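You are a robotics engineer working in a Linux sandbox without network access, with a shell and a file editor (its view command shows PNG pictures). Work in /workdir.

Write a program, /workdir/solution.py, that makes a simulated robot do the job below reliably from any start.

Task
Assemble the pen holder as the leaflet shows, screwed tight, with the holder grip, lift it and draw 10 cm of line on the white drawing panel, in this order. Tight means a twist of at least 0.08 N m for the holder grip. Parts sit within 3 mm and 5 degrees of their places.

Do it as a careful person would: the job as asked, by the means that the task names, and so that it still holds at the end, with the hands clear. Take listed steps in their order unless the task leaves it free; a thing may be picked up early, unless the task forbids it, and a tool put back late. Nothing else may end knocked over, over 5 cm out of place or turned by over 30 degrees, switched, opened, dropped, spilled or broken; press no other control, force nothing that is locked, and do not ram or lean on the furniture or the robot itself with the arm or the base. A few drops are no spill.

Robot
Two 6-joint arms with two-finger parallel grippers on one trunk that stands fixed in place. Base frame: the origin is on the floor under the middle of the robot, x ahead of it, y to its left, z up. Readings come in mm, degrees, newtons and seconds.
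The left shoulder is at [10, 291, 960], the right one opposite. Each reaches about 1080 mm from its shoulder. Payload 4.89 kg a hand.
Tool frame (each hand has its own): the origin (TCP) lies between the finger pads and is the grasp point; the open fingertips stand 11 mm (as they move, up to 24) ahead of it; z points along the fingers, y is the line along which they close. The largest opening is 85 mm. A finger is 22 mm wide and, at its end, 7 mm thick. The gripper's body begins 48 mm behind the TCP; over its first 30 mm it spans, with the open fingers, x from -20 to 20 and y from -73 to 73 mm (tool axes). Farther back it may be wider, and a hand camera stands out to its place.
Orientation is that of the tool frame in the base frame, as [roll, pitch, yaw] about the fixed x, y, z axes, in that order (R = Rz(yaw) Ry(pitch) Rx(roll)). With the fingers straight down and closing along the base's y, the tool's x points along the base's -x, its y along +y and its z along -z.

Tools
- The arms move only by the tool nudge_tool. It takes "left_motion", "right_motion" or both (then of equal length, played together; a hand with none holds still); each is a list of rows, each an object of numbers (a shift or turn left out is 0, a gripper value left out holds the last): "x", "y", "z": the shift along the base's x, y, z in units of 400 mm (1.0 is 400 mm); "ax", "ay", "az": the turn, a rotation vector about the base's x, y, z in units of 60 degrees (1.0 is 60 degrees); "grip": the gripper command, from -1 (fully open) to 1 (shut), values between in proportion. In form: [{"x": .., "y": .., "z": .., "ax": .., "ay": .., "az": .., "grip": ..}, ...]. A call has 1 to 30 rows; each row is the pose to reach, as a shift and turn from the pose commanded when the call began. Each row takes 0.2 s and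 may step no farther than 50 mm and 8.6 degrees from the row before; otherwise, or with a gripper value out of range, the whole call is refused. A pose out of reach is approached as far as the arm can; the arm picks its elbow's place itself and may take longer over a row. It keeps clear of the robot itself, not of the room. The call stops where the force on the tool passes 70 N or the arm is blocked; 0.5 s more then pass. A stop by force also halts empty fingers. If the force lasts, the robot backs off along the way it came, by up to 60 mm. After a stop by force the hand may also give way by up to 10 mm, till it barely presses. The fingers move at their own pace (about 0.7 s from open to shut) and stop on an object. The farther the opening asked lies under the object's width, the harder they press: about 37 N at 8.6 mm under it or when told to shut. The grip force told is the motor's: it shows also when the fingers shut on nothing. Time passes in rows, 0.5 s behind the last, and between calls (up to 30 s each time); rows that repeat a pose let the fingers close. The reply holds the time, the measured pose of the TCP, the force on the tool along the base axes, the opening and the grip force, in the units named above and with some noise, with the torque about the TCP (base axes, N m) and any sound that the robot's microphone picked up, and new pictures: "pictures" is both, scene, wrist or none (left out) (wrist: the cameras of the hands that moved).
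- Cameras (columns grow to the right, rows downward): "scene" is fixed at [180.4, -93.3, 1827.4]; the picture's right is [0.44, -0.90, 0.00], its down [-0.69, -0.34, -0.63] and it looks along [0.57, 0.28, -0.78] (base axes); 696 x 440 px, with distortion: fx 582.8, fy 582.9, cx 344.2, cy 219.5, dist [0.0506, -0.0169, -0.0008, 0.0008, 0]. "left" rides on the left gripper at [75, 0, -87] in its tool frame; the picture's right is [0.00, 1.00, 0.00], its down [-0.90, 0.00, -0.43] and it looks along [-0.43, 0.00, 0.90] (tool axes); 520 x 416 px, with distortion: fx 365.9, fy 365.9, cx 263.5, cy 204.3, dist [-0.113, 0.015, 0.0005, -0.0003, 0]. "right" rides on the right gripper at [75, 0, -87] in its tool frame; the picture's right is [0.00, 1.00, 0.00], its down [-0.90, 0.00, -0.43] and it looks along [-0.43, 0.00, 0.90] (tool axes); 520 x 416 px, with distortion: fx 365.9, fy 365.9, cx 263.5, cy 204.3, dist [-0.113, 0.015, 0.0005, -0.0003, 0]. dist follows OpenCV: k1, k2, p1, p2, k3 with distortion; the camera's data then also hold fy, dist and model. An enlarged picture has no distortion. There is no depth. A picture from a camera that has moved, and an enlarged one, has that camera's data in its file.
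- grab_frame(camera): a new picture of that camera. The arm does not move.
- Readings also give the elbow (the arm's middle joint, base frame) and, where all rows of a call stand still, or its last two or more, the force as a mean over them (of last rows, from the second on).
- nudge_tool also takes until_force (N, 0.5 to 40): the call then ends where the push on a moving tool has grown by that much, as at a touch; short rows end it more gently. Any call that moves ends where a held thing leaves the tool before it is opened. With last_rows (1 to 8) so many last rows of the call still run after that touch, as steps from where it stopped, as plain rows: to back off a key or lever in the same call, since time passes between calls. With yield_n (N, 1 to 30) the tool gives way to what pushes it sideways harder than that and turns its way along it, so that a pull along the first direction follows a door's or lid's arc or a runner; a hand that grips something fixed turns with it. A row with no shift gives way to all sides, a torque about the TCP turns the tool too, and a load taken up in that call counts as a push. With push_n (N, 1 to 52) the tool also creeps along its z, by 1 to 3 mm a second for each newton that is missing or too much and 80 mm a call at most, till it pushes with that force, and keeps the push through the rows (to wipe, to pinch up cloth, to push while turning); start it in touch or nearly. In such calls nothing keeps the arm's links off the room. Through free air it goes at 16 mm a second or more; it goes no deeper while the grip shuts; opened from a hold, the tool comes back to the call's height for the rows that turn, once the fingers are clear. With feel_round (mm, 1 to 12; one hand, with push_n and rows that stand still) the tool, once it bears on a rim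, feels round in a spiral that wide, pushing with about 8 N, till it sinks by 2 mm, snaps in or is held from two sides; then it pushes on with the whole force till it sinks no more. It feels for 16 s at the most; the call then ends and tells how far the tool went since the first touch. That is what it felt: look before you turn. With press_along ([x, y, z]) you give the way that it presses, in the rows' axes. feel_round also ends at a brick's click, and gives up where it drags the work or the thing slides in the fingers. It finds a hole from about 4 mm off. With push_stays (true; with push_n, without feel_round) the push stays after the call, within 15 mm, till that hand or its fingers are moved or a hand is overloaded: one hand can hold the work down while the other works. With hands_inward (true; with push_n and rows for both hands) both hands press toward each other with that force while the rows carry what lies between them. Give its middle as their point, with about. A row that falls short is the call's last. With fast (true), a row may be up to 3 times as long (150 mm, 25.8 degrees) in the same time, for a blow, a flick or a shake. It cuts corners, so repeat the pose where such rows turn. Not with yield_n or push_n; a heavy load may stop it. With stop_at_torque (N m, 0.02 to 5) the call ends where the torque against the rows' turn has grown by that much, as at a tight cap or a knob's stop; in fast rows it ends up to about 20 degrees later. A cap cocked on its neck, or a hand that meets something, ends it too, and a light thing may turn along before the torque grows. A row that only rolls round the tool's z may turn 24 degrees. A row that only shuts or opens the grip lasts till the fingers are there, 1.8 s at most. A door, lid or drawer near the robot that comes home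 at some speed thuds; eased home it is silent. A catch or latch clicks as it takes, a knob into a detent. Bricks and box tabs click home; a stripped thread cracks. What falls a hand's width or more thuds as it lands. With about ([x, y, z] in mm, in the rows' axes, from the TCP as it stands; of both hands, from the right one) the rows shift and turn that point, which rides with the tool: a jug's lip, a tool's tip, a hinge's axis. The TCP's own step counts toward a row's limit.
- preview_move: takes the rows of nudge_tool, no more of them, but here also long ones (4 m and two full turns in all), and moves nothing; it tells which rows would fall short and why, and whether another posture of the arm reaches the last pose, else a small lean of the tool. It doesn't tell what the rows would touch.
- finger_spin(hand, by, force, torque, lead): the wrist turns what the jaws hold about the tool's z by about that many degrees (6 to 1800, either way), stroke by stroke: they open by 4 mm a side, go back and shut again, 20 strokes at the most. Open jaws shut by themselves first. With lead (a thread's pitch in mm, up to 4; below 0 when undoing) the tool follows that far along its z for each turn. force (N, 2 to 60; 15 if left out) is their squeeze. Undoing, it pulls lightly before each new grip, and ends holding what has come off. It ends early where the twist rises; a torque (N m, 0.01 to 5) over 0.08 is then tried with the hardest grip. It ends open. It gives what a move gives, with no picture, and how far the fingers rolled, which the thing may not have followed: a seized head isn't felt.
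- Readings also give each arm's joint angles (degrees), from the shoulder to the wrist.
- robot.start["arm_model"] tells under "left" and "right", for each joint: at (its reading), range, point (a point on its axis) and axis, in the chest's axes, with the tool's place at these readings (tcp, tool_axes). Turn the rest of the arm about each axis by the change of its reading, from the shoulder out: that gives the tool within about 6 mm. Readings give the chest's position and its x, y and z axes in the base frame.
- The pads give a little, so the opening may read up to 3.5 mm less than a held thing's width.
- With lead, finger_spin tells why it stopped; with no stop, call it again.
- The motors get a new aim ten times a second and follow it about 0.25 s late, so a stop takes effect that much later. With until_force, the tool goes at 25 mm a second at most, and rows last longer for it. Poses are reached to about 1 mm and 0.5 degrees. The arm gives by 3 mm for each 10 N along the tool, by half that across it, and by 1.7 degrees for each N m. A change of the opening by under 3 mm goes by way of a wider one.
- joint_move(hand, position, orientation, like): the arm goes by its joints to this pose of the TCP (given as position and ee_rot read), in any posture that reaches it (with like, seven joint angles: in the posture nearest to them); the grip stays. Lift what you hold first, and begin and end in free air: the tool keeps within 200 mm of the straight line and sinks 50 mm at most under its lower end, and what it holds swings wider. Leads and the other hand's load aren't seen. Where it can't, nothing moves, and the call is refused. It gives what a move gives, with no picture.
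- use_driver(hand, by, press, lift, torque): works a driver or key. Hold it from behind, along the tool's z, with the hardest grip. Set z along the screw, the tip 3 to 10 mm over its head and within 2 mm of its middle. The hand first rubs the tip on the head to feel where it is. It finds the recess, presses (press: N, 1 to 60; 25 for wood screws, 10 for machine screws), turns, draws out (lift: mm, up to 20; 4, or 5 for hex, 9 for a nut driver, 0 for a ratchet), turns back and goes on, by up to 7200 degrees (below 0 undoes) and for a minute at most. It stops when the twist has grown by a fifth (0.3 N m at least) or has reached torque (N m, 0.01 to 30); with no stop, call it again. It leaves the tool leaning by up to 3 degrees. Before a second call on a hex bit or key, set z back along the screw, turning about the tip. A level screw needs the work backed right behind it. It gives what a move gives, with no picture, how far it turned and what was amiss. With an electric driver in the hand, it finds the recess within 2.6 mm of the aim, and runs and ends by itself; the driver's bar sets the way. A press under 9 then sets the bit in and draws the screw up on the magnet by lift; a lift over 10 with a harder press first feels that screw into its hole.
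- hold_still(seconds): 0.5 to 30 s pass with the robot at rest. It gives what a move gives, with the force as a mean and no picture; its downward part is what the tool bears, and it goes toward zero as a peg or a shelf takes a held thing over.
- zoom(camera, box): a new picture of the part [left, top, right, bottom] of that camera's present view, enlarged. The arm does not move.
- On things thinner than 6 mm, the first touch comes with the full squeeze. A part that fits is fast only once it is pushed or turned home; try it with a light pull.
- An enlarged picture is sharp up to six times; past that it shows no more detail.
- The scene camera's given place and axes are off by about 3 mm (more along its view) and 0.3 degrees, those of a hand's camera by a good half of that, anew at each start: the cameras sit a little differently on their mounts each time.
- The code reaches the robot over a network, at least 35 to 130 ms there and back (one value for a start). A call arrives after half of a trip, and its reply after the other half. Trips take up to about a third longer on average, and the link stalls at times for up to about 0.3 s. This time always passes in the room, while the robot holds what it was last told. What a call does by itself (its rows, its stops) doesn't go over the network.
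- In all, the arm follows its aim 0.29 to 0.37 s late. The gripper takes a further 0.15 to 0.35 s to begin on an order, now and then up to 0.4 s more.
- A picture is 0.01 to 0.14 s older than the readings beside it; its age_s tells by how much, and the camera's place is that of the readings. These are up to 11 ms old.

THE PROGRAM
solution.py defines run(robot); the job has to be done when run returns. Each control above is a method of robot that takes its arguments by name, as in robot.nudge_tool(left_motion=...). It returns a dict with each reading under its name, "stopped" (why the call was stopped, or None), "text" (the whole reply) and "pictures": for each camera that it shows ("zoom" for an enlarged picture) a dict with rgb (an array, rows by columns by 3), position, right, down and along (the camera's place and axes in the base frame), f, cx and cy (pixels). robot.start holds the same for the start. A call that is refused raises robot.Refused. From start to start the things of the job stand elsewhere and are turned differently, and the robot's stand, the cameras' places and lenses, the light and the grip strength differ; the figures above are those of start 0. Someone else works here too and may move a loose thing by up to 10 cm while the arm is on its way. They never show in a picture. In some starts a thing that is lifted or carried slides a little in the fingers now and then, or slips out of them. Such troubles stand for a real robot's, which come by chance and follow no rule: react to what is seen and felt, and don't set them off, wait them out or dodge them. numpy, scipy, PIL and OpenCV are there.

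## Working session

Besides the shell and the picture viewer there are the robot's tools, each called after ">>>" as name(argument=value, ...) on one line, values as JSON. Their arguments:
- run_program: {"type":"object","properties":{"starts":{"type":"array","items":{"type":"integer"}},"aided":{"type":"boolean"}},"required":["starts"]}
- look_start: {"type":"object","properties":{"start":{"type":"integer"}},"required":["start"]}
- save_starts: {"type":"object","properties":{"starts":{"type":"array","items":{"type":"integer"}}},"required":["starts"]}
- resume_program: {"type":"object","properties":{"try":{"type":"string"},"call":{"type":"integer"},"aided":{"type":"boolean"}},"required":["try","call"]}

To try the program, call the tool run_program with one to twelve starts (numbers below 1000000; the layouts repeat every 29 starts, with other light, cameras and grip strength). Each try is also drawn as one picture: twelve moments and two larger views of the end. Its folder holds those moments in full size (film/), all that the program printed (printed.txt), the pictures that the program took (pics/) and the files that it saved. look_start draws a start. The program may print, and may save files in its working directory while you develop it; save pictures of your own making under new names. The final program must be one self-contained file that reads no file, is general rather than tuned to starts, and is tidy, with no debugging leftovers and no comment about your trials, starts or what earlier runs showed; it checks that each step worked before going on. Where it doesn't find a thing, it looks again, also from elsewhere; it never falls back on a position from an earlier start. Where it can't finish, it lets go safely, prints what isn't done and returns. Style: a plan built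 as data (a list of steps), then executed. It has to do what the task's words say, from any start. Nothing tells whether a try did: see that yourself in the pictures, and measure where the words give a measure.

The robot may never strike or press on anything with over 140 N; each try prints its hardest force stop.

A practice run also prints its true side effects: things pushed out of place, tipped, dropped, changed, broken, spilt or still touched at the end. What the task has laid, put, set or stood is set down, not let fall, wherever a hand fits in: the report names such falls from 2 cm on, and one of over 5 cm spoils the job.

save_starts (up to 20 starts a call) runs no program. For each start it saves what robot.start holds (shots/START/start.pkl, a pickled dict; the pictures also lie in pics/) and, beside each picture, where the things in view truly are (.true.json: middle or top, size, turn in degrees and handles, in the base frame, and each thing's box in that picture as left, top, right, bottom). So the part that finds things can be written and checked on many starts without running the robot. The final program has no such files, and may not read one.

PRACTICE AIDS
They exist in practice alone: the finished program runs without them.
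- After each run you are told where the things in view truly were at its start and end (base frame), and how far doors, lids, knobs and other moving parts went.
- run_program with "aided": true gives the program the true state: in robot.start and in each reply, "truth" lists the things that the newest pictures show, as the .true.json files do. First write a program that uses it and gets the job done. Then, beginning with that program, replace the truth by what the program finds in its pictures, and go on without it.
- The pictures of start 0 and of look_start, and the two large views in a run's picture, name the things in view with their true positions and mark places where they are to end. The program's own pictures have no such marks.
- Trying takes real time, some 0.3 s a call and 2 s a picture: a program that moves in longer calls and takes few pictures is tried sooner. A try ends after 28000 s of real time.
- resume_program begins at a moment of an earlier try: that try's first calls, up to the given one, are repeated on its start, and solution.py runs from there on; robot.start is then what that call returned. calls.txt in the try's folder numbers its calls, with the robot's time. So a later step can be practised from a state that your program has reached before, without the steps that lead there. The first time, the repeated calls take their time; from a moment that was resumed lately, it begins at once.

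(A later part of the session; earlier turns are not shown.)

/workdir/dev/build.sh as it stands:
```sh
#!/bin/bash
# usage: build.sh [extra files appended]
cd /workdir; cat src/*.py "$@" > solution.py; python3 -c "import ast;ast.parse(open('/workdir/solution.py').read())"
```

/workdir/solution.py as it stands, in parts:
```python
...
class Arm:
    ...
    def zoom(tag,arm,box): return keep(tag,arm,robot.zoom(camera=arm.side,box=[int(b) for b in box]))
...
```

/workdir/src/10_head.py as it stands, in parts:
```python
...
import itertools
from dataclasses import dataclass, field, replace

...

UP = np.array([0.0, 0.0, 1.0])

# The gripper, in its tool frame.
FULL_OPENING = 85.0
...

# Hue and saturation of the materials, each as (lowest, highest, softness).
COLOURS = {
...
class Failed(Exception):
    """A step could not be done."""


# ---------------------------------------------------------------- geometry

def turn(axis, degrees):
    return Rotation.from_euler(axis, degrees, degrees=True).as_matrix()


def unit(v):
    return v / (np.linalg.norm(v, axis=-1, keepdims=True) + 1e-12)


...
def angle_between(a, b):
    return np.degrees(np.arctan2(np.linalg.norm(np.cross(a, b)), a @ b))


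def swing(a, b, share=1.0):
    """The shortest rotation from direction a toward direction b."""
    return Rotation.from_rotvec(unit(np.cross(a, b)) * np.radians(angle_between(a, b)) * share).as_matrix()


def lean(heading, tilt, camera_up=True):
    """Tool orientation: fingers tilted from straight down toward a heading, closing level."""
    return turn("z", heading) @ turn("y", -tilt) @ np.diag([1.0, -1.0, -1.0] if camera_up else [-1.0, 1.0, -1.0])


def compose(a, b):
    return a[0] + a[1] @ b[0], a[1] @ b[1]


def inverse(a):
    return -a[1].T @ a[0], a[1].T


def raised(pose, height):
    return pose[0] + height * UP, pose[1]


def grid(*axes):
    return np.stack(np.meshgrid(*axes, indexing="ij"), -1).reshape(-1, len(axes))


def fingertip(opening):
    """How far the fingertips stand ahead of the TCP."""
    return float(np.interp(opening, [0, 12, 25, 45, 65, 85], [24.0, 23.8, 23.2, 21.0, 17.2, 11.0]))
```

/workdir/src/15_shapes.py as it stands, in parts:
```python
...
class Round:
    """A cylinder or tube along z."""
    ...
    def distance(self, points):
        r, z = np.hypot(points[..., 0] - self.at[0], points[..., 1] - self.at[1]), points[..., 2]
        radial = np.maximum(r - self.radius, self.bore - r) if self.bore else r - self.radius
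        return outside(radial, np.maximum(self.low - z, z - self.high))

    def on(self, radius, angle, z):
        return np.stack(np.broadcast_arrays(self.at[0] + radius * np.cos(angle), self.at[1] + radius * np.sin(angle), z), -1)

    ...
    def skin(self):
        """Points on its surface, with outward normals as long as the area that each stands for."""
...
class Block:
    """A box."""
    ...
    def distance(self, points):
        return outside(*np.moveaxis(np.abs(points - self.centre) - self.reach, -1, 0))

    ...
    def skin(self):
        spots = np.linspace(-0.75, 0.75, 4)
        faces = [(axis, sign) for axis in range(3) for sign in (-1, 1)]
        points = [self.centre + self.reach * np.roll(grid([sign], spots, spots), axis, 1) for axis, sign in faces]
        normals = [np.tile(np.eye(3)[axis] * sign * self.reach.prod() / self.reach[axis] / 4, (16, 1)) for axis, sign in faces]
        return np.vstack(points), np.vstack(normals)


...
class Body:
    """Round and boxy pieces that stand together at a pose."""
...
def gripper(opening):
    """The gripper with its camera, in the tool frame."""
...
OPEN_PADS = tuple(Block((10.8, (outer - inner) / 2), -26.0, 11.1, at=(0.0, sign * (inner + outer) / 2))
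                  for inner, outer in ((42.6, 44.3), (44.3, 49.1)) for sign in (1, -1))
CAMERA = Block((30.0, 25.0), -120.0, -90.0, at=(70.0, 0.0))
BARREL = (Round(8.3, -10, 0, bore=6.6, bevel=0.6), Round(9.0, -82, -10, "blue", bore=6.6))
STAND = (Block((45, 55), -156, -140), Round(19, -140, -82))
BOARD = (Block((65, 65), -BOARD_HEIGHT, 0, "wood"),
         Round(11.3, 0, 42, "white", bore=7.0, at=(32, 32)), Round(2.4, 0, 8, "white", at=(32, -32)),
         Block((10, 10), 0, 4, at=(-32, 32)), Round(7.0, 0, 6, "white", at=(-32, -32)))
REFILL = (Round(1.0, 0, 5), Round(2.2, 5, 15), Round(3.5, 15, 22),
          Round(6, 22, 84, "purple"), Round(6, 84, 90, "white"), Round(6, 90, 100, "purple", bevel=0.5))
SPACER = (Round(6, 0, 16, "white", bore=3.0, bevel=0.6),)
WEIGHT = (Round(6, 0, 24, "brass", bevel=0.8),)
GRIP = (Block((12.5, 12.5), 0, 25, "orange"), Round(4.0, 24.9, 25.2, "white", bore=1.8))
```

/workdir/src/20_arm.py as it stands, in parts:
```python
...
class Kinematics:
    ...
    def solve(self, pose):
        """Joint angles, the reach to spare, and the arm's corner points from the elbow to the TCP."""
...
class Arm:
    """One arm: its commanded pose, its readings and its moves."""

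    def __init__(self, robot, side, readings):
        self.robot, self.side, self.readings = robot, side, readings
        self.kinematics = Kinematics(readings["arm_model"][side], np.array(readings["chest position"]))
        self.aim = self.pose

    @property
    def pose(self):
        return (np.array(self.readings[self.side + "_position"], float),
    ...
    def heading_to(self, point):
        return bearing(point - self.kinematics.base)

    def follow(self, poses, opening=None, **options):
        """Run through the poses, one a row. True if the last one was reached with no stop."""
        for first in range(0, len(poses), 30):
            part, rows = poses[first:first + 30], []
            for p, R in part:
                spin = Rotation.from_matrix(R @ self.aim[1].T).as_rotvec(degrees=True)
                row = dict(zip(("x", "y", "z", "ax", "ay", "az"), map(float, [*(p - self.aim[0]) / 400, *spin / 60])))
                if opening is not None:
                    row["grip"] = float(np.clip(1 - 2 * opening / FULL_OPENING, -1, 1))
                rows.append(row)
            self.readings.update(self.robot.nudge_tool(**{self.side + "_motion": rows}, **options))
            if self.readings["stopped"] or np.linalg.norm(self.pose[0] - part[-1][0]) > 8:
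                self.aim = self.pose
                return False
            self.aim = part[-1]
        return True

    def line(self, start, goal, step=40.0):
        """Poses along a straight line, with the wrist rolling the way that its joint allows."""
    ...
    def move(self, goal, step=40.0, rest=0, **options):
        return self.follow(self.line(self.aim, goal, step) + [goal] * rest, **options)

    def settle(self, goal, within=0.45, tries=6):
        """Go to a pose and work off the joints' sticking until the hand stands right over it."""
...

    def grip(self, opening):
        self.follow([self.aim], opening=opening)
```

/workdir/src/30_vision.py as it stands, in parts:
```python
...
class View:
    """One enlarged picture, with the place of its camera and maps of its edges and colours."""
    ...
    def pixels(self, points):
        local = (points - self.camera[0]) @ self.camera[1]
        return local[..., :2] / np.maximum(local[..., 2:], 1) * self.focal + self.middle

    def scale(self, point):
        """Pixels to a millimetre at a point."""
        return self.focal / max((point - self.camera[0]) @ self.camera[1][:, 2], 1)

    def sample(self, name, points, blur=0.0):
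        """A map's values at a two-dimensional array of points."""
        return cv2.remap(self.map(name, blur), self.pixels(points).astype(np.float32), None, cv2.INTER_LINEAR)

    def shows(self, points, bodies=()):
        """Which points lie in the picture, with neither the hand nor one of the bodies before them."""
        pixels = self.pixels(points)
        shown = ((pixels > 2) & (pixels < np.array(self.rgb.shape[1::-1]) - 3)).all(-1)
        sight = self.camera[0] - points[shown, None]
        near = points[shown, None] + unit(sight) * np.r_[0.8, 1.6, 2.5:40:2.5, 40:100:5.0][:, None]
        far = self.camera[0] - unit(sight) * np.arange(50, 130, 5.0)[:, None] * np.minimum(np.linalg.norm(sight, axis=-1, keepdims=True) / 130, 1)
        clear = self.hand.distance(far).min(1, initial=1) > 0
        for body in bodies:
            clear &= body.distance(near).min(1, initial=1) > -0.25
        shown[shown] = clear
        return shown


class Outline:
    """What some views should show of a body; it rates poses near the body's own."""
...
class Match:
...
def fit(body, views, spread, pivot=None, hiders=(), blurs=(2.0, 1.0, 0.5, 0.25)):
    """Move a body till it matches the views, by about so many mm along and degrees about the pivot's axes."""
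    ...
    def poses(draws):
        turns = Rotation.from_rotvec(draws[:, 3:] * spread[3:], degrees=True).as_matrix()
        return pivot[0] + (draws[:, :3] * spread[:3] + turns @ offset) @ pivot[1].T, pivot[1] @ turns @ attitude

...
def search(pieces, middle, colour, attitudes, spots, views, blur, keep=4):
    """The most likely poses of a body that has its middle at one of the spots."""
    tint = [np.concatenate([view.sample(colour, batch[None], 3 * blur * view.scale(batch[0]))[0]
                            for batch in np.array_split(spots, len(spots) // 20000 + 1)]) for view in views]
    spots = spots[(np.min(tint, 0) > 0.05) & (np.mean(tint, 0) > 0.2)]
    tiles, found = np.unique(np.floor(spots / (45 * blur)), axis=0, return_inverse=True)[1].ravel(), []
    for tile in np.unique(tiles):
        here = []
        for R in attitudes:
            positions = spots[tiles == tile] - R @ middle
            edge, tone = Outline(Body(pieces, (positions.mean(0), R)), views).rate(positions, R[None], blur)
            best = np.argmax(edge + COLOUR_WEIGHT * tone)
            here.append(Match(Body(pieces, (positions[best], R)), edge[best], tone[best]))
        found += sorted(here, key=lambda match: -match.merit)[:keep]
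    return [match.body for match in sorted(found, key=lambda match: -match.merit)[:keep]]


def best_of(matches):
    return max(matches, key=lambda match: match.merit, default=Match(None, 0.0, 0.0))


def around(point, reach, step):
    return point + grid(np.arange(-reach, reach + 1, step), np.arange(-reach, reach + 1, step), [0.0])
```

View /tmp/m1.png

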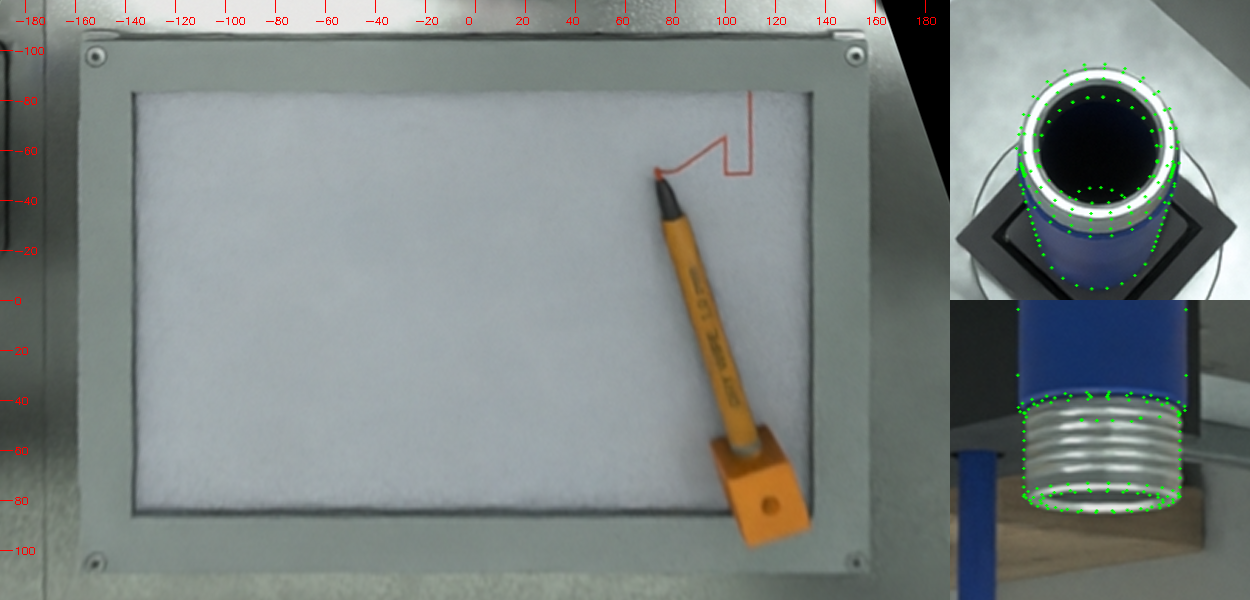

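```bash
cd /workdir && python3 - <<'E'
p='src/10_head.py'; s=open(p).read()
a=s.index("# The gripper, in its tool frame."); b=s.index("# Hue and saturation")
s=s[:a]+'''# The gripper and its camera (columns: the picture's right, down and along), in the tool frame.
FULL_OPENING = 85.0
CAMERA_AT = np.array([75.0, 0.0, -87.0])
CAMERA_AXES = np.array([[0.0, -0.9026, -0.4305], [1.0, 0.0, 0.0], [0.0, -0.4305, 0.9026]])

# Heights over the table.
PANEL_HEIGHT = 5.0
BOARD_HEIGHT = 22.0
MOUTH_HEIGHT = 156.0

# Heights over the barrel's mouth.
WEIGHT_FOOT = -19.0
GRIP_SET_ON = -5.3
GRIP_TIGHT = -10.0
PEN_TIP = -135.0

THREAD_PITCH = 1.5
TIGHT = 0.16
LINE_LENGTH = 125.0

'''+s[b:]
s=s.replace('''UP = np.array([0.0, 0.0, 1.0])
''','''UP = np.array([0.0, 0.0, 1.0])
ORIGIN = (np.zeros(3), np.eye(3))
''')
s=s.replace('''    """A step could not be done."""
''','''    """A step could not be done."""


class Mishap(Failed):
    """Something went amiss that a new attempt may put right."""
''')
s=s.replace("from dataclasses import dataclass, field, replace","from dataclasses import dataclass, replace")
s=s.replace('''def raised(pose, height):''','''def placed(pose, points):
    return pose[0] + points @ pose[1].T


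def raised(pose, height):''')
open(p,'w').write(s)

p='src/15_shapes.py'; s=open(p).read()
a=s.index("CAMERA = Block(")
s=s[:a]+'''CAMERA = Block((30.0, 25.0), -120.0, -90.0, at=(70.0, 0.0))

# About the barrel's mouth: the barrel, its stand, and the cell's table, front posts and wire frames.
BARREL = (Round(8.3, -10, 0, bore=6.6, bevel=0.6), Round(9.0, -82, -10, "blue", bore=6.6))
STAND = (Block((45, 55), -MOUTH_HEIGHT, -140), Round(19, -140, -82), Round(9, -82, 5))
FIXTURES = (Block((999, 999), -999, -MOUTH_HEIGHT), Round(50, -999, 999, at=(-110, -520)),
            Round(50, -999, 999, at=(-110, 670)), Round(80, -999, 125, at=(0, 500)))

# About the middles of their top faces.
BOARD = (Block((65, 65), -BOARD_HEIGHT, 0, "wood"),
         Round(11.3, 0, 42, "white", bore=7.0, at=(32, 32)), Round(2.2, 0, 8, "white", at=(32, -32)),
         Block((10, 10), 0, 4, at=(-32, 32)), Round(7.0, 0, 6, "white", at=(-32, -32)))
PANEL = (Block((85, 135), -0.5, 0, "white"), Block((106, 157), -PANEL_HEIGHT, -0.5))


@dataclass(frozen=True)
class Part:
    """A loose part, with its origin in the end that goes down. The fingers take the top `bite` mm of it."""
    name: str
    pieces: tuple
    colour: str
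    length: float
    width: float
    bite: float
    square: bool = False
    reversible: bool = False

    @property
    def middle(self):
        return UP * self.length / 2

    def turned(self, pose, rotation):
        """The pose after a turn about the part's own middle."""
        return compose(pose, (self.middle - rotation @ self.middle, rotation))


REFILL = Part("refill", (Round(1.0, 0, 5), Round(2.2, 5, 15), Round(3.5, 15, 22), Round(6, 22, 84, "purple"),
                         Round(6, 84, 90, "white"), Round(6, 90, 100, "purple", bevel=0.5)), "purple", 100, 12, 13)
SPACER = Part("spacer", (Round(6, 0, 16, "white", bore=3.0, bevel=0.6),), "white", 16, 12, 6.5, reversible=True)
WEIGHT = Part("weight", (Round(6, 0, 24, "brass", bevel=0.8),), "brass", 24, 12, 9, reversible=True)
GRIP = Part("grip", (Block((12.5, 12.5), 0, 25, "orange"),), "orange", 25, 25, 12, square=True)
HOLDER = Part("holder", (Round(1.0, 0, 5), Round(6, 13, 20), Round(8.5, 20, 41, "blue"), Round(9, 53, 125, "blue"),
                         Block((12.5, 12.5), 125, 150, "orange")), "blue", 150, 25, 18, square=True)

'''
open(p,'w').write(s)

p='src/20_arm.py'; s=open(p).read()
s=s.replace('''"""One arm: its commanded pose, its readings and its moves."""''','''"""One arm: its commanded pose, its readings, its moves and its camera."""''')
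s=s.replace('''        self.aim = self.pose

    @property
    def pose(self):''','''        self.lens = readings["pictures"][side]
        self.mount, self.balance = (CAMERA_AT, CAMERA_AXES), np.ones(3)
        self.aim, self.hold = self.pose, None

    @property
    def pose(self):''',1)
s=s.replace('''    def grip(self, opening):
        self.follow([self.aim], opening=opening)
''','''    def grip(self, opening):
        self.follow([self.aim], opening=opening)

    def look(self, point=None, reach=None):
        """A sharp picture of all that the hand's camera sees, or of so many mm round a point."""
        size = np.array(self.lens["rgb"].shape[1::-1])
        camera, half, middle = compose(self.pose, self.mount), size / 2, size / 2
        if point is not None:
            local = (point - camera[0]) @ camera[1]
            slope = local[:2] / local[2]
            middle = slope * (1 + self.lens["dist"][0] * slope @ slope) * self.lens["f"] + [self.lens["cx"], self.lens["cy"]]
            half = half * np.clip(reach * self.lens["f"] / local[2] / half[1], 1 / 6, 1)
            middle = np.clip(middle, half, size - half)
        reply = self.robot.zoom(camera=self.side, box=[int(round(v)) for v in (*(middle - half), *(middle + half))])
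        self.readings.update(reply)
        return View(reply["pictures"]["zoom"], compose(self.pose, self.mount), Body(gripper(self.opening), self.pose), self.balance)

    def calibrate(self):
        """Learn the camera's true seat from the open fingers in its picture, and its colour cast from the grey table."""
        view = self.look()
        pads = fit(Body(OPEN_PADS, view.hand.pose), [replace_hand(view)], [2, 2, 3, 0.1, 0.1, 0.1], (view.camera[0], view.hand.pose[1]))
        if pads.edge < 0.45:
            raise Mishap(f"the {self.side} camera does not show its fingers")
        self.mount = compose(inverse(pads.body.pose), view.camera)
        lit = view.rgb[(view.rgb.max(2) < 245) & (view.rgb.min(2) > 40)]
        self.balance = np.median(lit[:, 1:2] / lit, 0)
''')
s=s.replace('''        view = self.look()
        pads = fit(Body(OPEN_PADS, view.hand.pose), [replace_hand(view)], [2, 2, 3, 0.1, 0.1, 0.1], (view.camera[0], view.hand.pose[1]))
''','''        view = self.look()
        view.hand = Body(view.hand.pieces[-1:], view.hand.pose)
        pads = fit(Body(OPEN_PADS, view.hand.pose), [view], [2, 2, 3, 0.1, 0.1, 0.1], (view.camera[0], view.hand.pose[1]))
''')
s=s.replace('''            if self.readings["stopped"] or np.linalg.norm(self.pose[0] - part[-1][0]) > 8:
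                self.aim = self.pose
                return False
            self.aim = part[-1]
''','''            arrived = not self.readings["stopped"] and np.linalg.norm(self.pose[0] - part[-1][0]) < 8
            self.aim = part[-1] if arrived else self.pose
            if self.hold and not self.hold.fits(self.opening):
                raise Mishap(f"the {self.hold.part.name} has slipped out of the fingers")
            if not arrived:
                return False
''')
open(p,'w').write(s)

p='src/30_vision.py'; s=open(p).read()
s=s.replace('''        far = self.camera[0] - unit(sight) * np.arange(50, 130, 5.0)[:, None] * np.minimum(np.linalg.norm(sight, axis=-1, keepdims=True) / 130, 1)
        clear = self.hand.distance(far).min(1, initial=1) > 0
        for body in bodies:
''','''        far = self.camera[0] - unit(sight) * np.minimum(np.arange(50, 130, 5.0)[:, None], np.linalg.norm(sight, axis=-1, keepdims=True) - 1)
        clear = self.hand.distance(far).min(1, initial=1) > -0.25
        for body in (self.hand, *bodies):
''')
open(p,'w').write(s)
E
cat > src/35_find.py <<'E'

# ---------------------------------------------------------------- finding things

def find_barrel(views):
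    spots = grid(np.arange(450, 1000, 4.0), np.arange(-350, 450, 4.0), np.arange(900, 1080, 8.0))
    bodies = search(BARREL, -45 * UP, "blue", [np.eye(3)], spots, views, 3.0)
    return best_of(fit(body, views, [3, 3, 8, 0, 0, 0], blurs=(3, 1.5, 1)) for body in bodies)


def find_slab(pieces, yaws, views, near, reach):
    """The best match for a flat thing that lies at the height of a point and within reach of it."""
    bodies = search(pieces, 0 * UP, pieces[0].colour, [turn("z", yaw) for yaw in yaws], around(near, reach, 5.0), views, 5.0)
    return best_of(fit(body, views, [5, 5, 0, 0, 0, 5], blurs=(4, 2, 1)) for body in bodies)


def find_board(views, near, reach):
    slab = find_slab(BOARD[:1], range(0, 90, 10), views, near, reach)
    return best_of(fit(Body(BOARD, compose(slab.body.pose, (0 * UP, turn("z", yaw)))), views, [1.5, 1.5, 0, 0, 0, 1], blurs=(1, 0.5))
                   for yaw in range(0, 360, 90) if slab.body)


def refine(part, pose, views, hiders=()):
    """Fit a part as it rests, or as tipped out of that if it matches clearly better so."""
    wide = max(1.0, part.length / 40)
    flat = fit(Body(part.pieces, pose), views, [2 * wide, 2 * wide, 0.5, 0, 0, 7], (placed(pose, part.middle), np.eye(3)),
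               hiders, (1.5 * wide, 0.7 * wide, 0.35))
    tipped = fit(flat.body, views, [1.5, 1.5, 3, 9, 9, 3], (placed(flat.body.pose, part.middle), np.eye(3)),
                 hiders, (1.5, 1.0, 0.7, 0.35))
    return tipped if tipped.merit > flat.merit + 0.05 else flat


def overlaps(body, others):
    """Whether a body would sink into one of the others."""
    points = placed(body.pose, np.vstack([piece.skin()[0] for piece in body.pieces]))
    return any((other.distance(points) < -1.0).mean() > 0.08 for other in others)


def find_part(part, views, floor, others):
    """Matches for a part that stands or lies on one of the floor's points beside the other bodies, best first."""
    standing = [turn("z", yaw) for yaw in range(0, 90 if part.square else 1, 15)]
    lying = [turn("z", yaw) @ turn("y", 90) for yaw in range(0, 180 if part.reversible else 360, 15)]
    rests = [(part.length / 2, standing), (part.width / 2, lying)]
    matches = []
    for height, attitudes in rests[:1] if part is GRIP else rests:
        bodies = search(part.pieces, part.middle, part.colour, attitudes, floor + height * UP, views, max(1.0, part.length / 30), 40)
        bodies = [body for body in bodies if part is GRIP or not overlaps(body, others)]
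        for k, body in enumerate(bodies):
            if len(matches) < 8 and all(np.linalg.norm(body.pose[0] - other.pose[0]) > 5 for other in bodies[:k]) and k < 12:
                matches.append(refine(part, body.pose, views, others))
    return sorted(matches, key=lambda match: -match.merit)


def screw_side_up(pose, views):
    """The grip's pose with z through the face that shows the screw head, or None if no view shows that face."""
    ring = Round(3, 0, 0).on(3.0, np.arange(12) * np.pi / 6, GRIP.length + 0.3)
    for rotation in [turn("x", angle) for angle in (0, 90, 180, 270)] + [turn("y", angle) for angle in (90, 270)]:
        turned = GRIP.turned(pose, rotation)
        points = placed(turned, ring)
        for view in views:
            facing = unit(view.camera[0] - points[0]) @ turned[1][:, 2]
            if facing > 0.4 and view.shows(points).all() and view.sample("white", points[None]).mean() > 0.4:
                return turned
    return None

E
python3 - <<'E'
p='/workdir/src/30_vision.py'; s=open(p).read()
s=s.replace('''    tint = [np.concatenate([view.sample(colour, batch[None], 3 * blur * view.scale(batch[0]))[0]
''','''    tint = [np.concatenate([view.sample(colour, batch[None], 3 * blur * view.scale(spots.mean(0)))[0]
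''').replace('''        found += sorted(here, key=lambda match: -match.merit)[:keep]
''','''        found += sorted(here, key=lambda match: -match.merit)[:4]
''')
open(p,'w').write(s)
E
cat > src/40_cell.py <<'E'

# ---------------------------------------------------------------- the cell

@dataclass
class Hold:
    """How a hand holds a part: the part's pose in the tool frame, and the hand's lean when the part is upright."""
    part: Part
    pose: tuple
    tilt: float
    camera_up: bool

    def fits(self, opening):
        return self.part.width - 3.6 < opening < self.part.width + 2.5

    def hand_for(self, point, heading):
        """The hand's pose that stands the part upright on a point."""
        R = lean(heading, self.tilt, self.camera_up)
        R = swing(R @ self.pose[1][:, 2], UP) @ R
        return point - R @ self.pose[0], R


class Cell:
    """The two arms, what they have seen so far, and moves that keep clear of it."""

    def __init__(self, robot):
        readings = dict(robot.start)
        self.right, self.left = Arm(robot, "right", readings), Arm(robot, "left", readings)
        self.homes = {self.right: (np.array([480.0, -150, 1270]), lean(15, 25, False)),
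                      self.left: (np.array([480.0, 200, 1270]), lean(-15, 25, False))}
        self.fixtures = self.barrel = self.board = None
        self.loose = {}

    @property
    def mouth(self):
        return self.barrel.pose[0]

    @property
    def table(self):
        return self.mouth[2] - MOUTH_HEIGHT

    def bodies(self, but=None):
        """All that is known to stand on the table."""
        known = [self.board, Body(STAND, (self.mouth, np.eye(3)))]
        return known + [Body(part.pieces, pose) for part, pose in self.loose.items() if part is not but]

    def floor(self, near, reach, step):
        """Points of the table round a place, lifted onto the board where that covers them."""
        points = around(np.array([*near[:2], self.table]), reach, step)
        points[self.board.distance(points + UP) < 1.5, 2] += BOARD_HEIGHT
        return points

    def margin(self, arm, pose):
        """How many mm an arm has to spare at a pose, as to its reach, its joints, the fixtures and the other arm."""
        def links(corners):
            return np.vstack([np.linspace(*corners[:2], 6), corners[2], np.linspace(*corners[3:], 5)])

        other = self.left if arm is self.right else self.right
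        joints, slack, corners = arm.kinematics.solve(pose)
        travel = np.delete(np.minimum(joints - arm.kinematics.range[:, 0], arm.kinematics.range[:, 1] - joints), 2)
        points, radii = links(corners), np.array([75.0] * 6 + [60, 55, 60, 70, 60, 25])
        apart = np.linalg.norm(points[:, None] - links(other.kinematics.solve(other.aim)[2]), axis=2) - radii[:, None] - radii
        return min(slack - 15, 4 * (travel.min() - 2), 3 * (55 - abs(joints[5] - 90)), apart.min(),
                   (self.fixtures.distance(points) - radii)[:9].min())

    def travel(self, arm, goal):
        """Go to a pose by a way that passes over everything on the table."""
        hanging = np.vstack([block_corners(piece) for piece in (*gripper(arm.opening), CAMERA)]
                            + ([arm.hold.pose[0] - 8 * UP, arm.hold.pose[0] + 8 * UP] if arm.hold else []))
        drop = max(-(hanging @ R[2]).min() for _, R in arm.line(arm.aim, goal) + [arm.aim])
        level = self.mouth[2] + 30 + drop
        start, end = (raised(pose, max(0.0, level - pose[0][2])) for pose in (arm.aim, goal))
        routes = []
        for stops in ([start, end], [start, raised(self.homes[arm], max(0.0, level - self.homes[arm][0][2])), end]):
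            stops = [arm.aim, *stops, goal]
            routes.append([pose for a, b in zip(stops, stops[1:]) for pose in arm.line(a, b)])
            if min(self.margin(arm, pose) for pose in routes[-1]) > -5:
                break
        route = max(routes, key=lambda poses: min(self.margin(arm, pose) for pose in poses))
        if not arm.follow(route + [goal]):
            raise Mishap(f"the {arm.side} arm was stopped on its way: {arm.readings['stopped']}")

    def park(self, arm):
        self.travel(arm, self.homes[arm])

    def look_at(self, arm, point, reach, side=0.0, distance=290.0):
        """Bring the camera over a point, so many degrees to one side of the arm's way there, and take a picture."""
        heading, options = arm.heading_to(point), []
        for back, yaw, camera_up in itertools.product((5, 15, 25, 35), (-45, -25, 10, 25, 45), (True, False)):
            sight = -turn("z", heading) @ turn("x", -side) @ turn("y", -back) @ UP
            R = lean(heading + yaw, 17, camera_up)
            R = swing(R @ CAMERA_AXES @ [0, -0.12, 1], sight) @ R
            pose = (point - distance * sight - R @ CAMERA_AT, R)
            cost = back + abs(arm.roll(pose) - arm.roll(arm.aim)) / 15 + 3 * max(0, 15 - self.margin(arm, pose))
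            options.append((cost, pose))
        self.travel(arm, min(options, key=lambda option: option[0])[1])
        return arm.look(point, reach)

    def watch_mouth(self, heading):
        """Bring the left camera to look at the barrel's mouth from the side, square to a heading."""
        options = []
        for off, rise in itertools.product((0, 10, -10, 20, -20, 35, -35), (8, 16)):
            R = lean(heading - 90 + off, 64.5 - rise, False)
            pose = (self.mouth + 5 * UP - R @ (260 * CAMERA_AXES[:, 2] + CAMERA_AT), R)
            options.append((abs(off) + rise + 3 * max(0, 10 - self.margin(self.left, pose)), pose))
        goal = min(options, key=lambda option: option[0])[1]
        if np.linalg.norm(goal[0] - self.left.aim[0]) > 15:
            self.travel(self.left, goal)

    def best_heading(self, arm, hold, points, headings=None):
        """The heading at which an arm best stands a held part on each of the points, and what speaks against it."""
        direct = arm.heading_to(points[0])
        options = []
        for heading in direct + np.arange(-60, 61, 10) if headings is None else headings:
            margin = min(self.margin(arm, hold.hand_for(point, heading)) for point in points)
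            options.append((abs((heading - direct + 170) % 360 - 180) / 5 + shortfall(margin, 15), heading))
        return min(options)[::-1]

    def plan_grasp(self, arm, part, pose, goals):
        """The best way to take a part that lies at a pose so that it can be stood on the goal points."""
        others = self.bodies(but=part) if part is not HOLDER else self.bodies()[:1]
        opening = part.width + JAW_ROOM
        points = np.vstack([block_points(piece) for piece in (*gripper(opening), CAMERA)])
        ends = [pose] + ([part.turned(pose, turn("y", 180))] if part.reversible else [])
        options = []
        for (tilt, beyond, dislike), camera_up in itertools.product(GRASPS[part is HOLDER], (True, False)):
            hand = lean(0, tilt, camera_up)
            tip = np.array([beyond, 0, part.length - part.bite + (11 if tilt > 60 else 0)])
            grasp = (tip - fingertip(part.width) * hand[:, 2], hand)
            heading, cost = self.best_heading(arm, Hold(part, inverse(grasp), tilt, camera_up), goals)
            roll = arm.roll(Hold(part, inverse(grasp), tilt, camera_up).hand_for(goals[0], heading))
            cost += dislike + 15 * (camera_up == (part is HOLDER))
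            for end, spin in itertools.product(ends, range(0, 360, 90 if part.square else 10)):
                spun = compose((0 * UP, turn("z", spin)), grasp)
                pick = compose(end, spun)
                if pick[1][2, 2] < -0.5 and placed(pick, points)[:, 2].min() > self.table:
                    margin = min(self.margin(arm, raised(pick, height)) for height in (0, HOVER, 150))
                    options.append((cost + shortfall(margin, 15) + abs(arm.roll(pick) - roll) / 15,
                                    pick, Hold(part, inverse(spun), tilt, camera_up), heading))
        best = (100.0, None, None, None)
        for cost, pick, hold, heading in sorted(options, key=lambda option: option[0]):
            if cost > best[0]:
                break
            swept = placed(pick, points) + np.array([0, 8, 16, 30, 45, 60, 90, 120])[:, None, None] * UP
            cost += shortfall(4 * min(body.distance(swept).min() for body in others), 16)
            if cost < best[0]:
                best = (cost, pick, hold, heading)
        if best[1] is None:
            raise Mishap(f"no hand can get at the {part.name}")
        return best[1:]


def shortfall(margin, wanted):
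    """The cost of having less room than wanted; forbidding where there is none."""
    return max(0.0, wanted - margin) * 2 + (100 if margin < 0 else 0)


def block_corners(block):
    return block.centre + block.reach * grid(*[[-1, 1]] * 3)


def block_points(block):
    """Points all over a box's faces."""
    shares = grid(*(np.linspace(-1, 1, int(np.clip(reach / 2.5, 1, 7)) + 1) for reach in block.reach))
    return block.centre + block.reach * shares[np.abs(shares).max(1) == 1]

E
python3 - <<'E'
p='/workdir/src/10_head.py'; s=open(p).read()
s=s.replace('''THREAD_PITCH = 1.5
''','''# Ways to hold a part and the finished holder: the fingers' tilt from its axis, how far their tips pass the axis, and a cost.
GRASPS = ([(35, 0, 0), (25, 0, 4), (45, 0, 8), (85, 4.3, 20)], [(0, 0, 0), (20, 0, 8), (35, 0, 16), (55, 2, 25), (80, 6, 35)])
JAW_ROOM = 10.0
HOVER = 60.0

THREAD_PITCH = 1.5
''')
open(p,'w').write(s)
E
cat > src/50_steps.py <<'E'

# ---------------------------------------------------------------- looking

def survey(cell):
    """Find the barrel and the parts board with both hand cameras, from further places if need be."""
    arms = (cell.left, cell.right)
    for shift in ((0, 0, 0), (60, 80, 20), (-40, -80, 40)):
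        for arm in arms:
            arm.move((cell.homes[arm][0] + shift, cell.homes[arm][1]), rest=1, opening=None if arm.hold else FULL_OPENING)
            if cell.fixtures is None:
                arm.calibrate()
        views = [arm.look() for arm in arms]
        barrel = find_barrel(views)
        if barrel.merit > 0.6:
            board = find_board(views, barrel.body.pose[0] + (BOARD_HEIGHT - MOUTH_HEIGHT) * UP, 400)
            if board.merit > 0.65:
                cell.barrel, cell.board = barrel.body, board.body
                cell.fixtures = cell.fixtures or Body(FIXTURES, barrel.body.pose)
                return
    raise Failed("the barrel and the parts board are not to be seen")


def sight_mouth(cell, views, hiders=()):
    """Fit the barrel anew in a view from above and a view from the side, and bring the second camera in line with the first."""
    above, beside = views
    both = fit(cell.barrel, views, [2.5, 2.5, 1.5, 0, 0, 0], hiders=hiders)
    if both.edge < 0.55:
        return False
    cell.barrel = fit(both.body, [above], [0.7, 0.7, 0, 0, 0, 0], hiders=hiders, blurs=(0.5, 0.25)).body
    seen = fit(cell.barrel, [beside], [0.7, 0.5, 0, 0, 0, 0], (cell.mouth, beside.camera[1]), hiders, (0.5, 0.25)).body
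    beside.camera = (beside.camera[0] + cell.mouth - seen.pose[0], beside.camera[1])
    return True


def measure_barrel(cell):
    """Take the place and height of the barrel's mouth from close by."""
    cell.watch_mouth(cell.right.heading_to(cell.mouth) + 10)
    views = [cell.look_at(cell.right, cell.mouth, 35, distance=220), cell.left.look(cell.mouth, 40)]
    if not sight_mouth(cell, views):
        survey(cell)
        raise Mishap("the barrel is not where it was seen")


def view_pair(cell, arm, point, reach, attempt):
    return [cell.look_at(arm, point, reach, side) for side in ((12, -10), (-16, 6), (20, 0))[attempt % 3]]


def confirm(cell, arm, part, views, floor):
    """The pose of a part, if the views show it on that floor and an enlarged picture bears this out."""
    others = cell.bodies(but=part)
    for match in find_part(part, views, floor, others)[:4]:
        if match.merit < 0.55:
            break
        close = arm.look(placed(match.body.pose, part.middle), 12 + part.length * 0.6)
        match = refine(part, match.body.pose, [*views, close], others)
        check = fit(match.body, [close], [0.5, 0.5, 0, 0, 0, 1], hiders=others, blurs=(0.5, 0.25))
        if check.edge > 0.55 and check.merit > 0.8:
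            pose = screw_side_up(match.body.pose, [close]) if part is GRIP else match.body.pose
            if pose:
                return pose
    return None


def locate(cell, part, attempt):
    """Find a part on or beside the board, and note where its neighbours stand; failing that, search the table."""
    arm = cell.right
    for _ in range(3):
        aimed = cell.board.pose[0]
        views = view_pair(cell, arm, aimed + 10 * UP, 115, attempt)
        board = find_board(views, aimed, 120)
        if board.merit < 0.65:
            survey(cell)
            continue
        cell.board = board.body
        if np.linalg.norm(board.body.pose[0] - aimed) < 30:
            break
    cell.loose = {}
    for other in cell.waiting:
        if other is not part:
            floor = cell.floor(cell.board.pose[0], 75, max(1.5, other.length / 30))
            match = best_of(find_part(other, views, floor, cell.bodies()))
            if match.merit > 0.8:
                cell.loose[other] = match.body.pose
    step = max(1.5, part.length / 30)
    pose = confirm(cell, arm, part, views, cell.floor(cell.board.pose[0], 120, step))
    if pose is None:
        raise Mishap(f"the {part.name} is not to be seen")
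    return pose


def sight_hold(arm, views, hiders=()):
    """Fit the held part between the fingers, allowing for its having slid there."""
    part, hand = arm.hold.part, arm.pose
    body = Body(part.pieces, compose(hand, arm.hold.pose))
    pivot = (placed(body.pose, (part.length - part.bite / 2) * UP), hand[1])
    match = best_of(fit(body, views, [slide, 0.4, slide, 0.6, swivel, 0.6], pivot, hiders, blurs)
                    for slide, swivel, blurs in ((1.5, 3, (1.5, 0.8, 0.4, 0.25)), (5, 14, (4, 2.5, 1.5, 0.8, 0.4, 0.25))))
    if match.edge < 0.45:
        raise Mishap(f"the {part.name} does not sit in the fingers as it should")
    arm.hold.pose = compose(inverse(hand), match.body.pose)


# ---------------------------------------------------------------- handling

def pick_up(cell, arm, part, pose, goals):
    """Grasp a part and lift it. Gives the heading at which to bring it to the goals."""
    pick, hold, heading = cell.plan_grasp(arm, part, pose, goals)
    if arm is cell.right:
        cell.watch_mouth(heading)
    cell.travel(arm, raised(pick, HOVER))
    centre = placed(pose, part.middle)
    view = arm.look(placed(pose, (part.length - 10) * UP), 20 + part.length / 4)
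    seen = fit(Body(part.pieces, pose), [view], [1.5, 1.5, 0, 0, 0, 2], (centre, np.eye(3)), cell.bodies(but=part)[:1])
    if seen.edge < 0.5:
        raise Mishap(f"the {part.name} is no longer where it was seen")
    pick = compose(seen.body.pose, compose(inverse(pose), pick))
    arm.grip(part.width + JAW_ROOM)
    if not (arm.move(raised(pick, part.bite + 12), step=20) and arm.settle(raised(pick, part.bite + 12), within=0.7)):
        raise Mishap(f"the way to the {part.name} is blocked")
    if not arm.move(raised(arm.aim, pick[0][2] - arm.pose[0][2]), step=5, rest=1, until_force=6):
        if arm.pose[0][2] > pick[0][2] + 2.5:
            raise Mishap(f"the fingers met something beside the {part.name}")
        arm.move(raised(arm.aim, 1.0))
    arm.grip(0)
    if not hold.fits(arm.opening):
        raise Mishap(f"the fingers did not get hold of the {part.name}")
    slip = (seen.body.pose[0] - compose(arm.pose, hold.pose)[0]) @ arm.pose[1]
    arm.hold = replace(hold, pose=(hold.pose[0] + slip * [1, 0, 1], hold.pose[1]))
    arm.taken_from = arm.pose
    if not arm.move(raised(arm.aim, 50), step=15):
        raise Mishap(f"the {part.name} does not come free")
    return heading


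def let_go(arm):
    """Open the fingers a little, draw them up, and open them wide."""
    room = arm.opening + JAW_ROOM
    arm.hold = None
    arm.grip(min(room, FULL_OPENING))
    arm.move(raised(arm.aim, 50), step=20)
    arm.grip(FULL_OPENING)


def line_up(cell, heading):
    """Hold the part upright short of the mouth, and measure both in the same two pictures."""
    arm = cell.right
    hiders = [Body(WEIGHT.pieces, raised(cell.barrel.pose, WEIGHT_FOOT))] if WEIGHT not in cell.waiting else []
    for _ in range(3):
        short = cell.mouth + 12 * UP - 32 * turn("z", heading)[:, 0]
        goal = arm.hold.hand_for(short, heading)
        if np.linalg.norm(goal[0] - arm.aim[0]) > 60:
            cell.travel(arm, goal)
        else:
            arm.move(goal, step=15, rest=1)
        between = (short + cell.mouth) / 2
        views = [arm.look(between + arm.hold.part.length / 2 * UP, 36), cell.left.look(between + 6 * UP, 36)]
        if not sight_mouth(cell, views, [*hiders, Body(arm.hold.part.pieces, compose(arm.pose, arm.hold.pose))]):
            measure_barrel(cell)
            continue
        sight_hold(arm, views)
        foot, attitude = compose(arm.pose, arm.hold.pose)
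        if angle_between(attitude[:, 2], UP) < 4 and np.linalg.norm(foot - short) < 6:
            return
    raise Mishap(f"the {arm.hold.part.name} cannot be lined up with the barrel")


def lower_in(cell, heading, depth, enough):
    """Lower the held part into the mouth; where it meets the rim, try again a little aside."""
    arm = cell.right
    for attempt in range(7):
        if attempt in (0, 2):
            line_up(cell, heading)
        aside = 0.8 * turn("z", 72 * attempt)[:, 0] * (attempt not in (0, 2))
        arm.settle(arm.hold.hand_for(cell.mouth + aside + (8 if arm.hold.part is GRIP else 3) * UP, heading))
        foot = compose(arm.pose, arm.hold.pose)[0]
        arm.move(raised(arm.aim, cell.mouth[2] - depth - foot[2]), step=4, rest=1, until_force=5)
        reached = cell.mouth[2] - compose(arm.pose, arm.hold.pose)[0][2]
        if reached > enough:
            return
        arm.move(raised(arm.aim, reached + 10), step=10)
    raise Mishap(f"the {arm.hold.part.name} does not go onto the barrel")


def put_in(cell, part, attempt):
    """Fetch a part and lower it into the barrel, or the grip onto it."""
    arm = cell.right
    heading = pick_up(cell, arm, part, locate(cell, part, attempt), [cell.mouth, cell.mouth + 40 * UP])
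    if part is GRIP:
        lower_in(cell, heading, -GRIP_SET_ON + 2, -GRIP_SET_ON - 1.8)
    else:
        slant = min(arm.hold.tilt, 90 - arm.hold.tilt)
        depth = part.length - part.bite - 1 - 5.7 * np.tan(np.radians(slant))
        lower_in(cell, heading, depth, min(depth - 2, 40))
    let_go(arm)
    check_in(cell, part)
    cell.waiting.remove(part)


def check_in(cell, part):
    views = [cell.right.look(cell.mouth, 20), cell.left.look(cell.mouth + 8 * UP, 30)]

E
cat > src/90_plan.py <<'E'

# ---------------------------------------------------------------- the plan

def run(robot):
    cell = Cell(robot)
    cell.waiting = [REFILL, GRIP, WEIGHT, SPACER]
    survey(cell)
    measure_barrel(cell)
    for part in (REFILL, SPACER, WEIGHT, GRIP):
        put_in(cell, part, 0)
E
cat > dev/debug.py <<'E'


# ======== dev only
import pickle, time, sys, os
_G = globals(); _n = [0]; _cells = []
def _ov(view, bodies, hiders=()):
    im = np.ascontiguousarray(view.rgb[..., ::-1].astype(np.uint8))
    for b in bodies:
        for v, pts, n, l in Outline(b, [view], hiders).edges:
            for q in view.pixels(placed(b.pose, pts)):
                cv2.circle(im, tuple(int(round(x * 16)) for x in q), 16, (0, 255, 0), -1, cv2.LINE_AA, 4)
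    return im
def _save(tag, views, bodies):
    _n[0] += 1
    ims = [_ov(v, bodies)[:416] for v in views]
    cv2.imwrite('ov_%02d_%s.jpg' % (_n[0], tag), np.hstack(ims))
_log = open('log.txt', 'w')
def L(*a):
    t = _cells[0].right.readings['time'] if _cells else 0
    print('%.0f' % t, *[np.round(x, 2).tolist() if isinstance(x, np.ndarray) else round(float(x), 2) if isinstance(x, (float, np.floating)) else x for x in a], file=_log, flush=True)
def _wrap(name, after, owner=None):
    f = getattr(owner, name) if owner else _G[name]
    def g(*a, **k):
        r = f(*a, **k); after(r, *a, **k); return r
    setattr(owner, name, g) if owner else _G.__setitem__(name, g)
_wrap('__init__', lambda r, self, robot: _cells.append(self), Cell)
def _truth(name):
    for t in _cells[0].right.readings.get('truth') or []:
        if name in t['name'] and 'board' not in t['name']: return t['centre'], t['tilt']
def _fit(r, body, views, spread, *a, **k):
    who = sys._getframe(2).f_code.co_name
    if who == '<genexpr>': who = sys._getframe(4).f_code.co_name
    if who not in ('refine', 'find_slab', 'find_board', 'find_barrel'):
        L('  fit', who, 'e', r.edge, 'c', r.colour, 'moved', r.body.pose[0] - body.pose[0], 'tilt', angle_between(r.body.pose[1][:, 2], UP))
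        if who not in ('sight_mouth', 'sight_hold', 'calibrate'): _save(who, views, [r.body])
_wrap('fit', _fit)
_wrap('find_part', lambda r, part, *a: L('find_part', part.name, [(np.round(placed(m.body.pose, part.middle)).tolist(), round(angle_between(m.body.pose[1][:, 2], UP)), round(float(m.edge), 2), round(float(m.colour), 2)) for m in r[:4]]))
_wrap('find_board', lambda r, *a: L('board', r.body.pose[0] if r.body else None, r.edge, r.colour))
_wrap('find_barrel', lambda r, *a: L('barrel', r.body.pose[0] if r.body else None, r.edge, r.colour))
_wrap('sight_mouth', lambda r, cell, *a: L('mouth', r, cell.mouth))
def _sh(r, arm, views, *a):
    pose = compose(arm.pose, arm.hold.pose)
    L('hold', arm.hold.part.name, 'foot', pose[0], 'centre', placed(pose, arm.hold.part.middle), 'tilt', angle_between(pose[1][:, 2], UP), 'true', _truth(arm.hold.part.name))
    _save('hold', views, [Body(arm.hold.part.pieces, pose), _cells[0].barrel])
_wrap('sight_hold', _sh)
_wrap('plan_grasp', lambda r, cell, arm, part, *a: L('grasp', part.name, 'at', r[0][0], 'z', r[0][1][:, 2], 'tilt', r[1].tilt, r[1].camera_up, 'heading', r[2], 'margin', cell.margin(arm, r[0]), 'roll', arm.roll(r[0])), Cell)
def _fol(r, arm, poses, opening=None, **o):
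    if not r or o: L('  follow', arm.side, r, arm.readings['stopped'], 'short by', poses[-1][0] - arm.pose[0], 'F', arm.force, 'T', arm.torque, 'w', arm.opening, o)
_wrap('follow', _fol, Arm)
_wrap('settle', lambda r, arm, goal, **k: L('  settled', arm.pose[0] - goal[0]), Arm)
_wrap('grip', lambda r, arm, w: L('  grip', w, arm.opening) if w < 1 else None, Arm)
_fi = Failed.__init__
def _finit(self, *a): L('RAISE', *a); _fi(self, *a)
Failed.__init__ = _finit
E
dev/build.sh dev/debug.py && wc -l solution.py
```

```text
1066 solution.py
```

>>> run_program(starts=[7], aided=true)

```text
start 7: the program ran to its end; ended at 223 s after 127 calls; force stops 0; side effects: none; picture: runs/015_start7/film.png
truly, at the start (base frame, mm): felt refill middle [801.0, -58.0, 955.0], turned -103.0 degrees; spacer middle [786.0, -121.0, 910.0], turned -103.0 degrees; brass weight middle [738.0, -44.0, 914.0], turned -103.0 degrees; holder grip middle [724.0, -106.0, 914.0], turned -103.0 degrees; white drawing panel middle [748.0, 318.0, 884.0], turned -90.0 degrees; holder barrel middle [690.0, 80.0, 975.0], turned -90.0 degrees; assembly stand middle [690.0, 80.0, 917.0], turned -90.0 degrees
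truly, at the end (base frame, mm): holder grip middle [690.0, 80.0, 1043.0], turned -42.0 degrees; white drawing panel middle [748.0, 318.0, 884.0], turned -90.0 degrees; holder barrel middle [690.0, 80.0, 975.0], turned -90.0 degrees; assembly stand middle [690.0, 80.0, 917.0], turned -90.0 degrees; pen holder parts board middle [763.0, -82.0, 912.0], turned -103.0 degrees; drawing frame middle [750.0, 325.0, 883.0], turned -90.0 degrees; pen cap middle [680.0, -223.0, 893.0], turned -70.0 degrees; pen middle [759.0, 417.0, 894.0], turned 107.0 degrees; wavy front clamp lever middle [640.0, 515.0, 894.0], turned to -0.0 degrees (shut 0.0, open 90.0); leaflet middle [1067.0, 62.0, 1013.0], turned -108.0 degrees; board eraser middle [850.0, -242.0, 894.0], turned -6.0 degrees; wavy contour stand middle [669.0, 546.0, 1019.0], turned -135.0 degrees; wavy rear clamp lever middle [690.0, 565.0, 894.0], turned to -0.0 degrees (shut 0.0, open 90.0)
truly, parts that move: wavy front clamp lever turns from 0 (shut) to 90 (open) degrees: -0 at the start, -0 to -0 on the way, -0 at the end; main switch turns from 0 (shut) to 90 (open) degrees: 90 at the start, 90 to 90 on the way, 90 at the end; wavy rear clamp lever turns from 0 (shut) to 90 (open) degrees: -0 at the start, -0 to -0 on the way, -0 at the end; wand switch slides from 0 (shut) to 8 (open) mm: 0 at the start, 0 to 0 on the way, 0 at the end
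```

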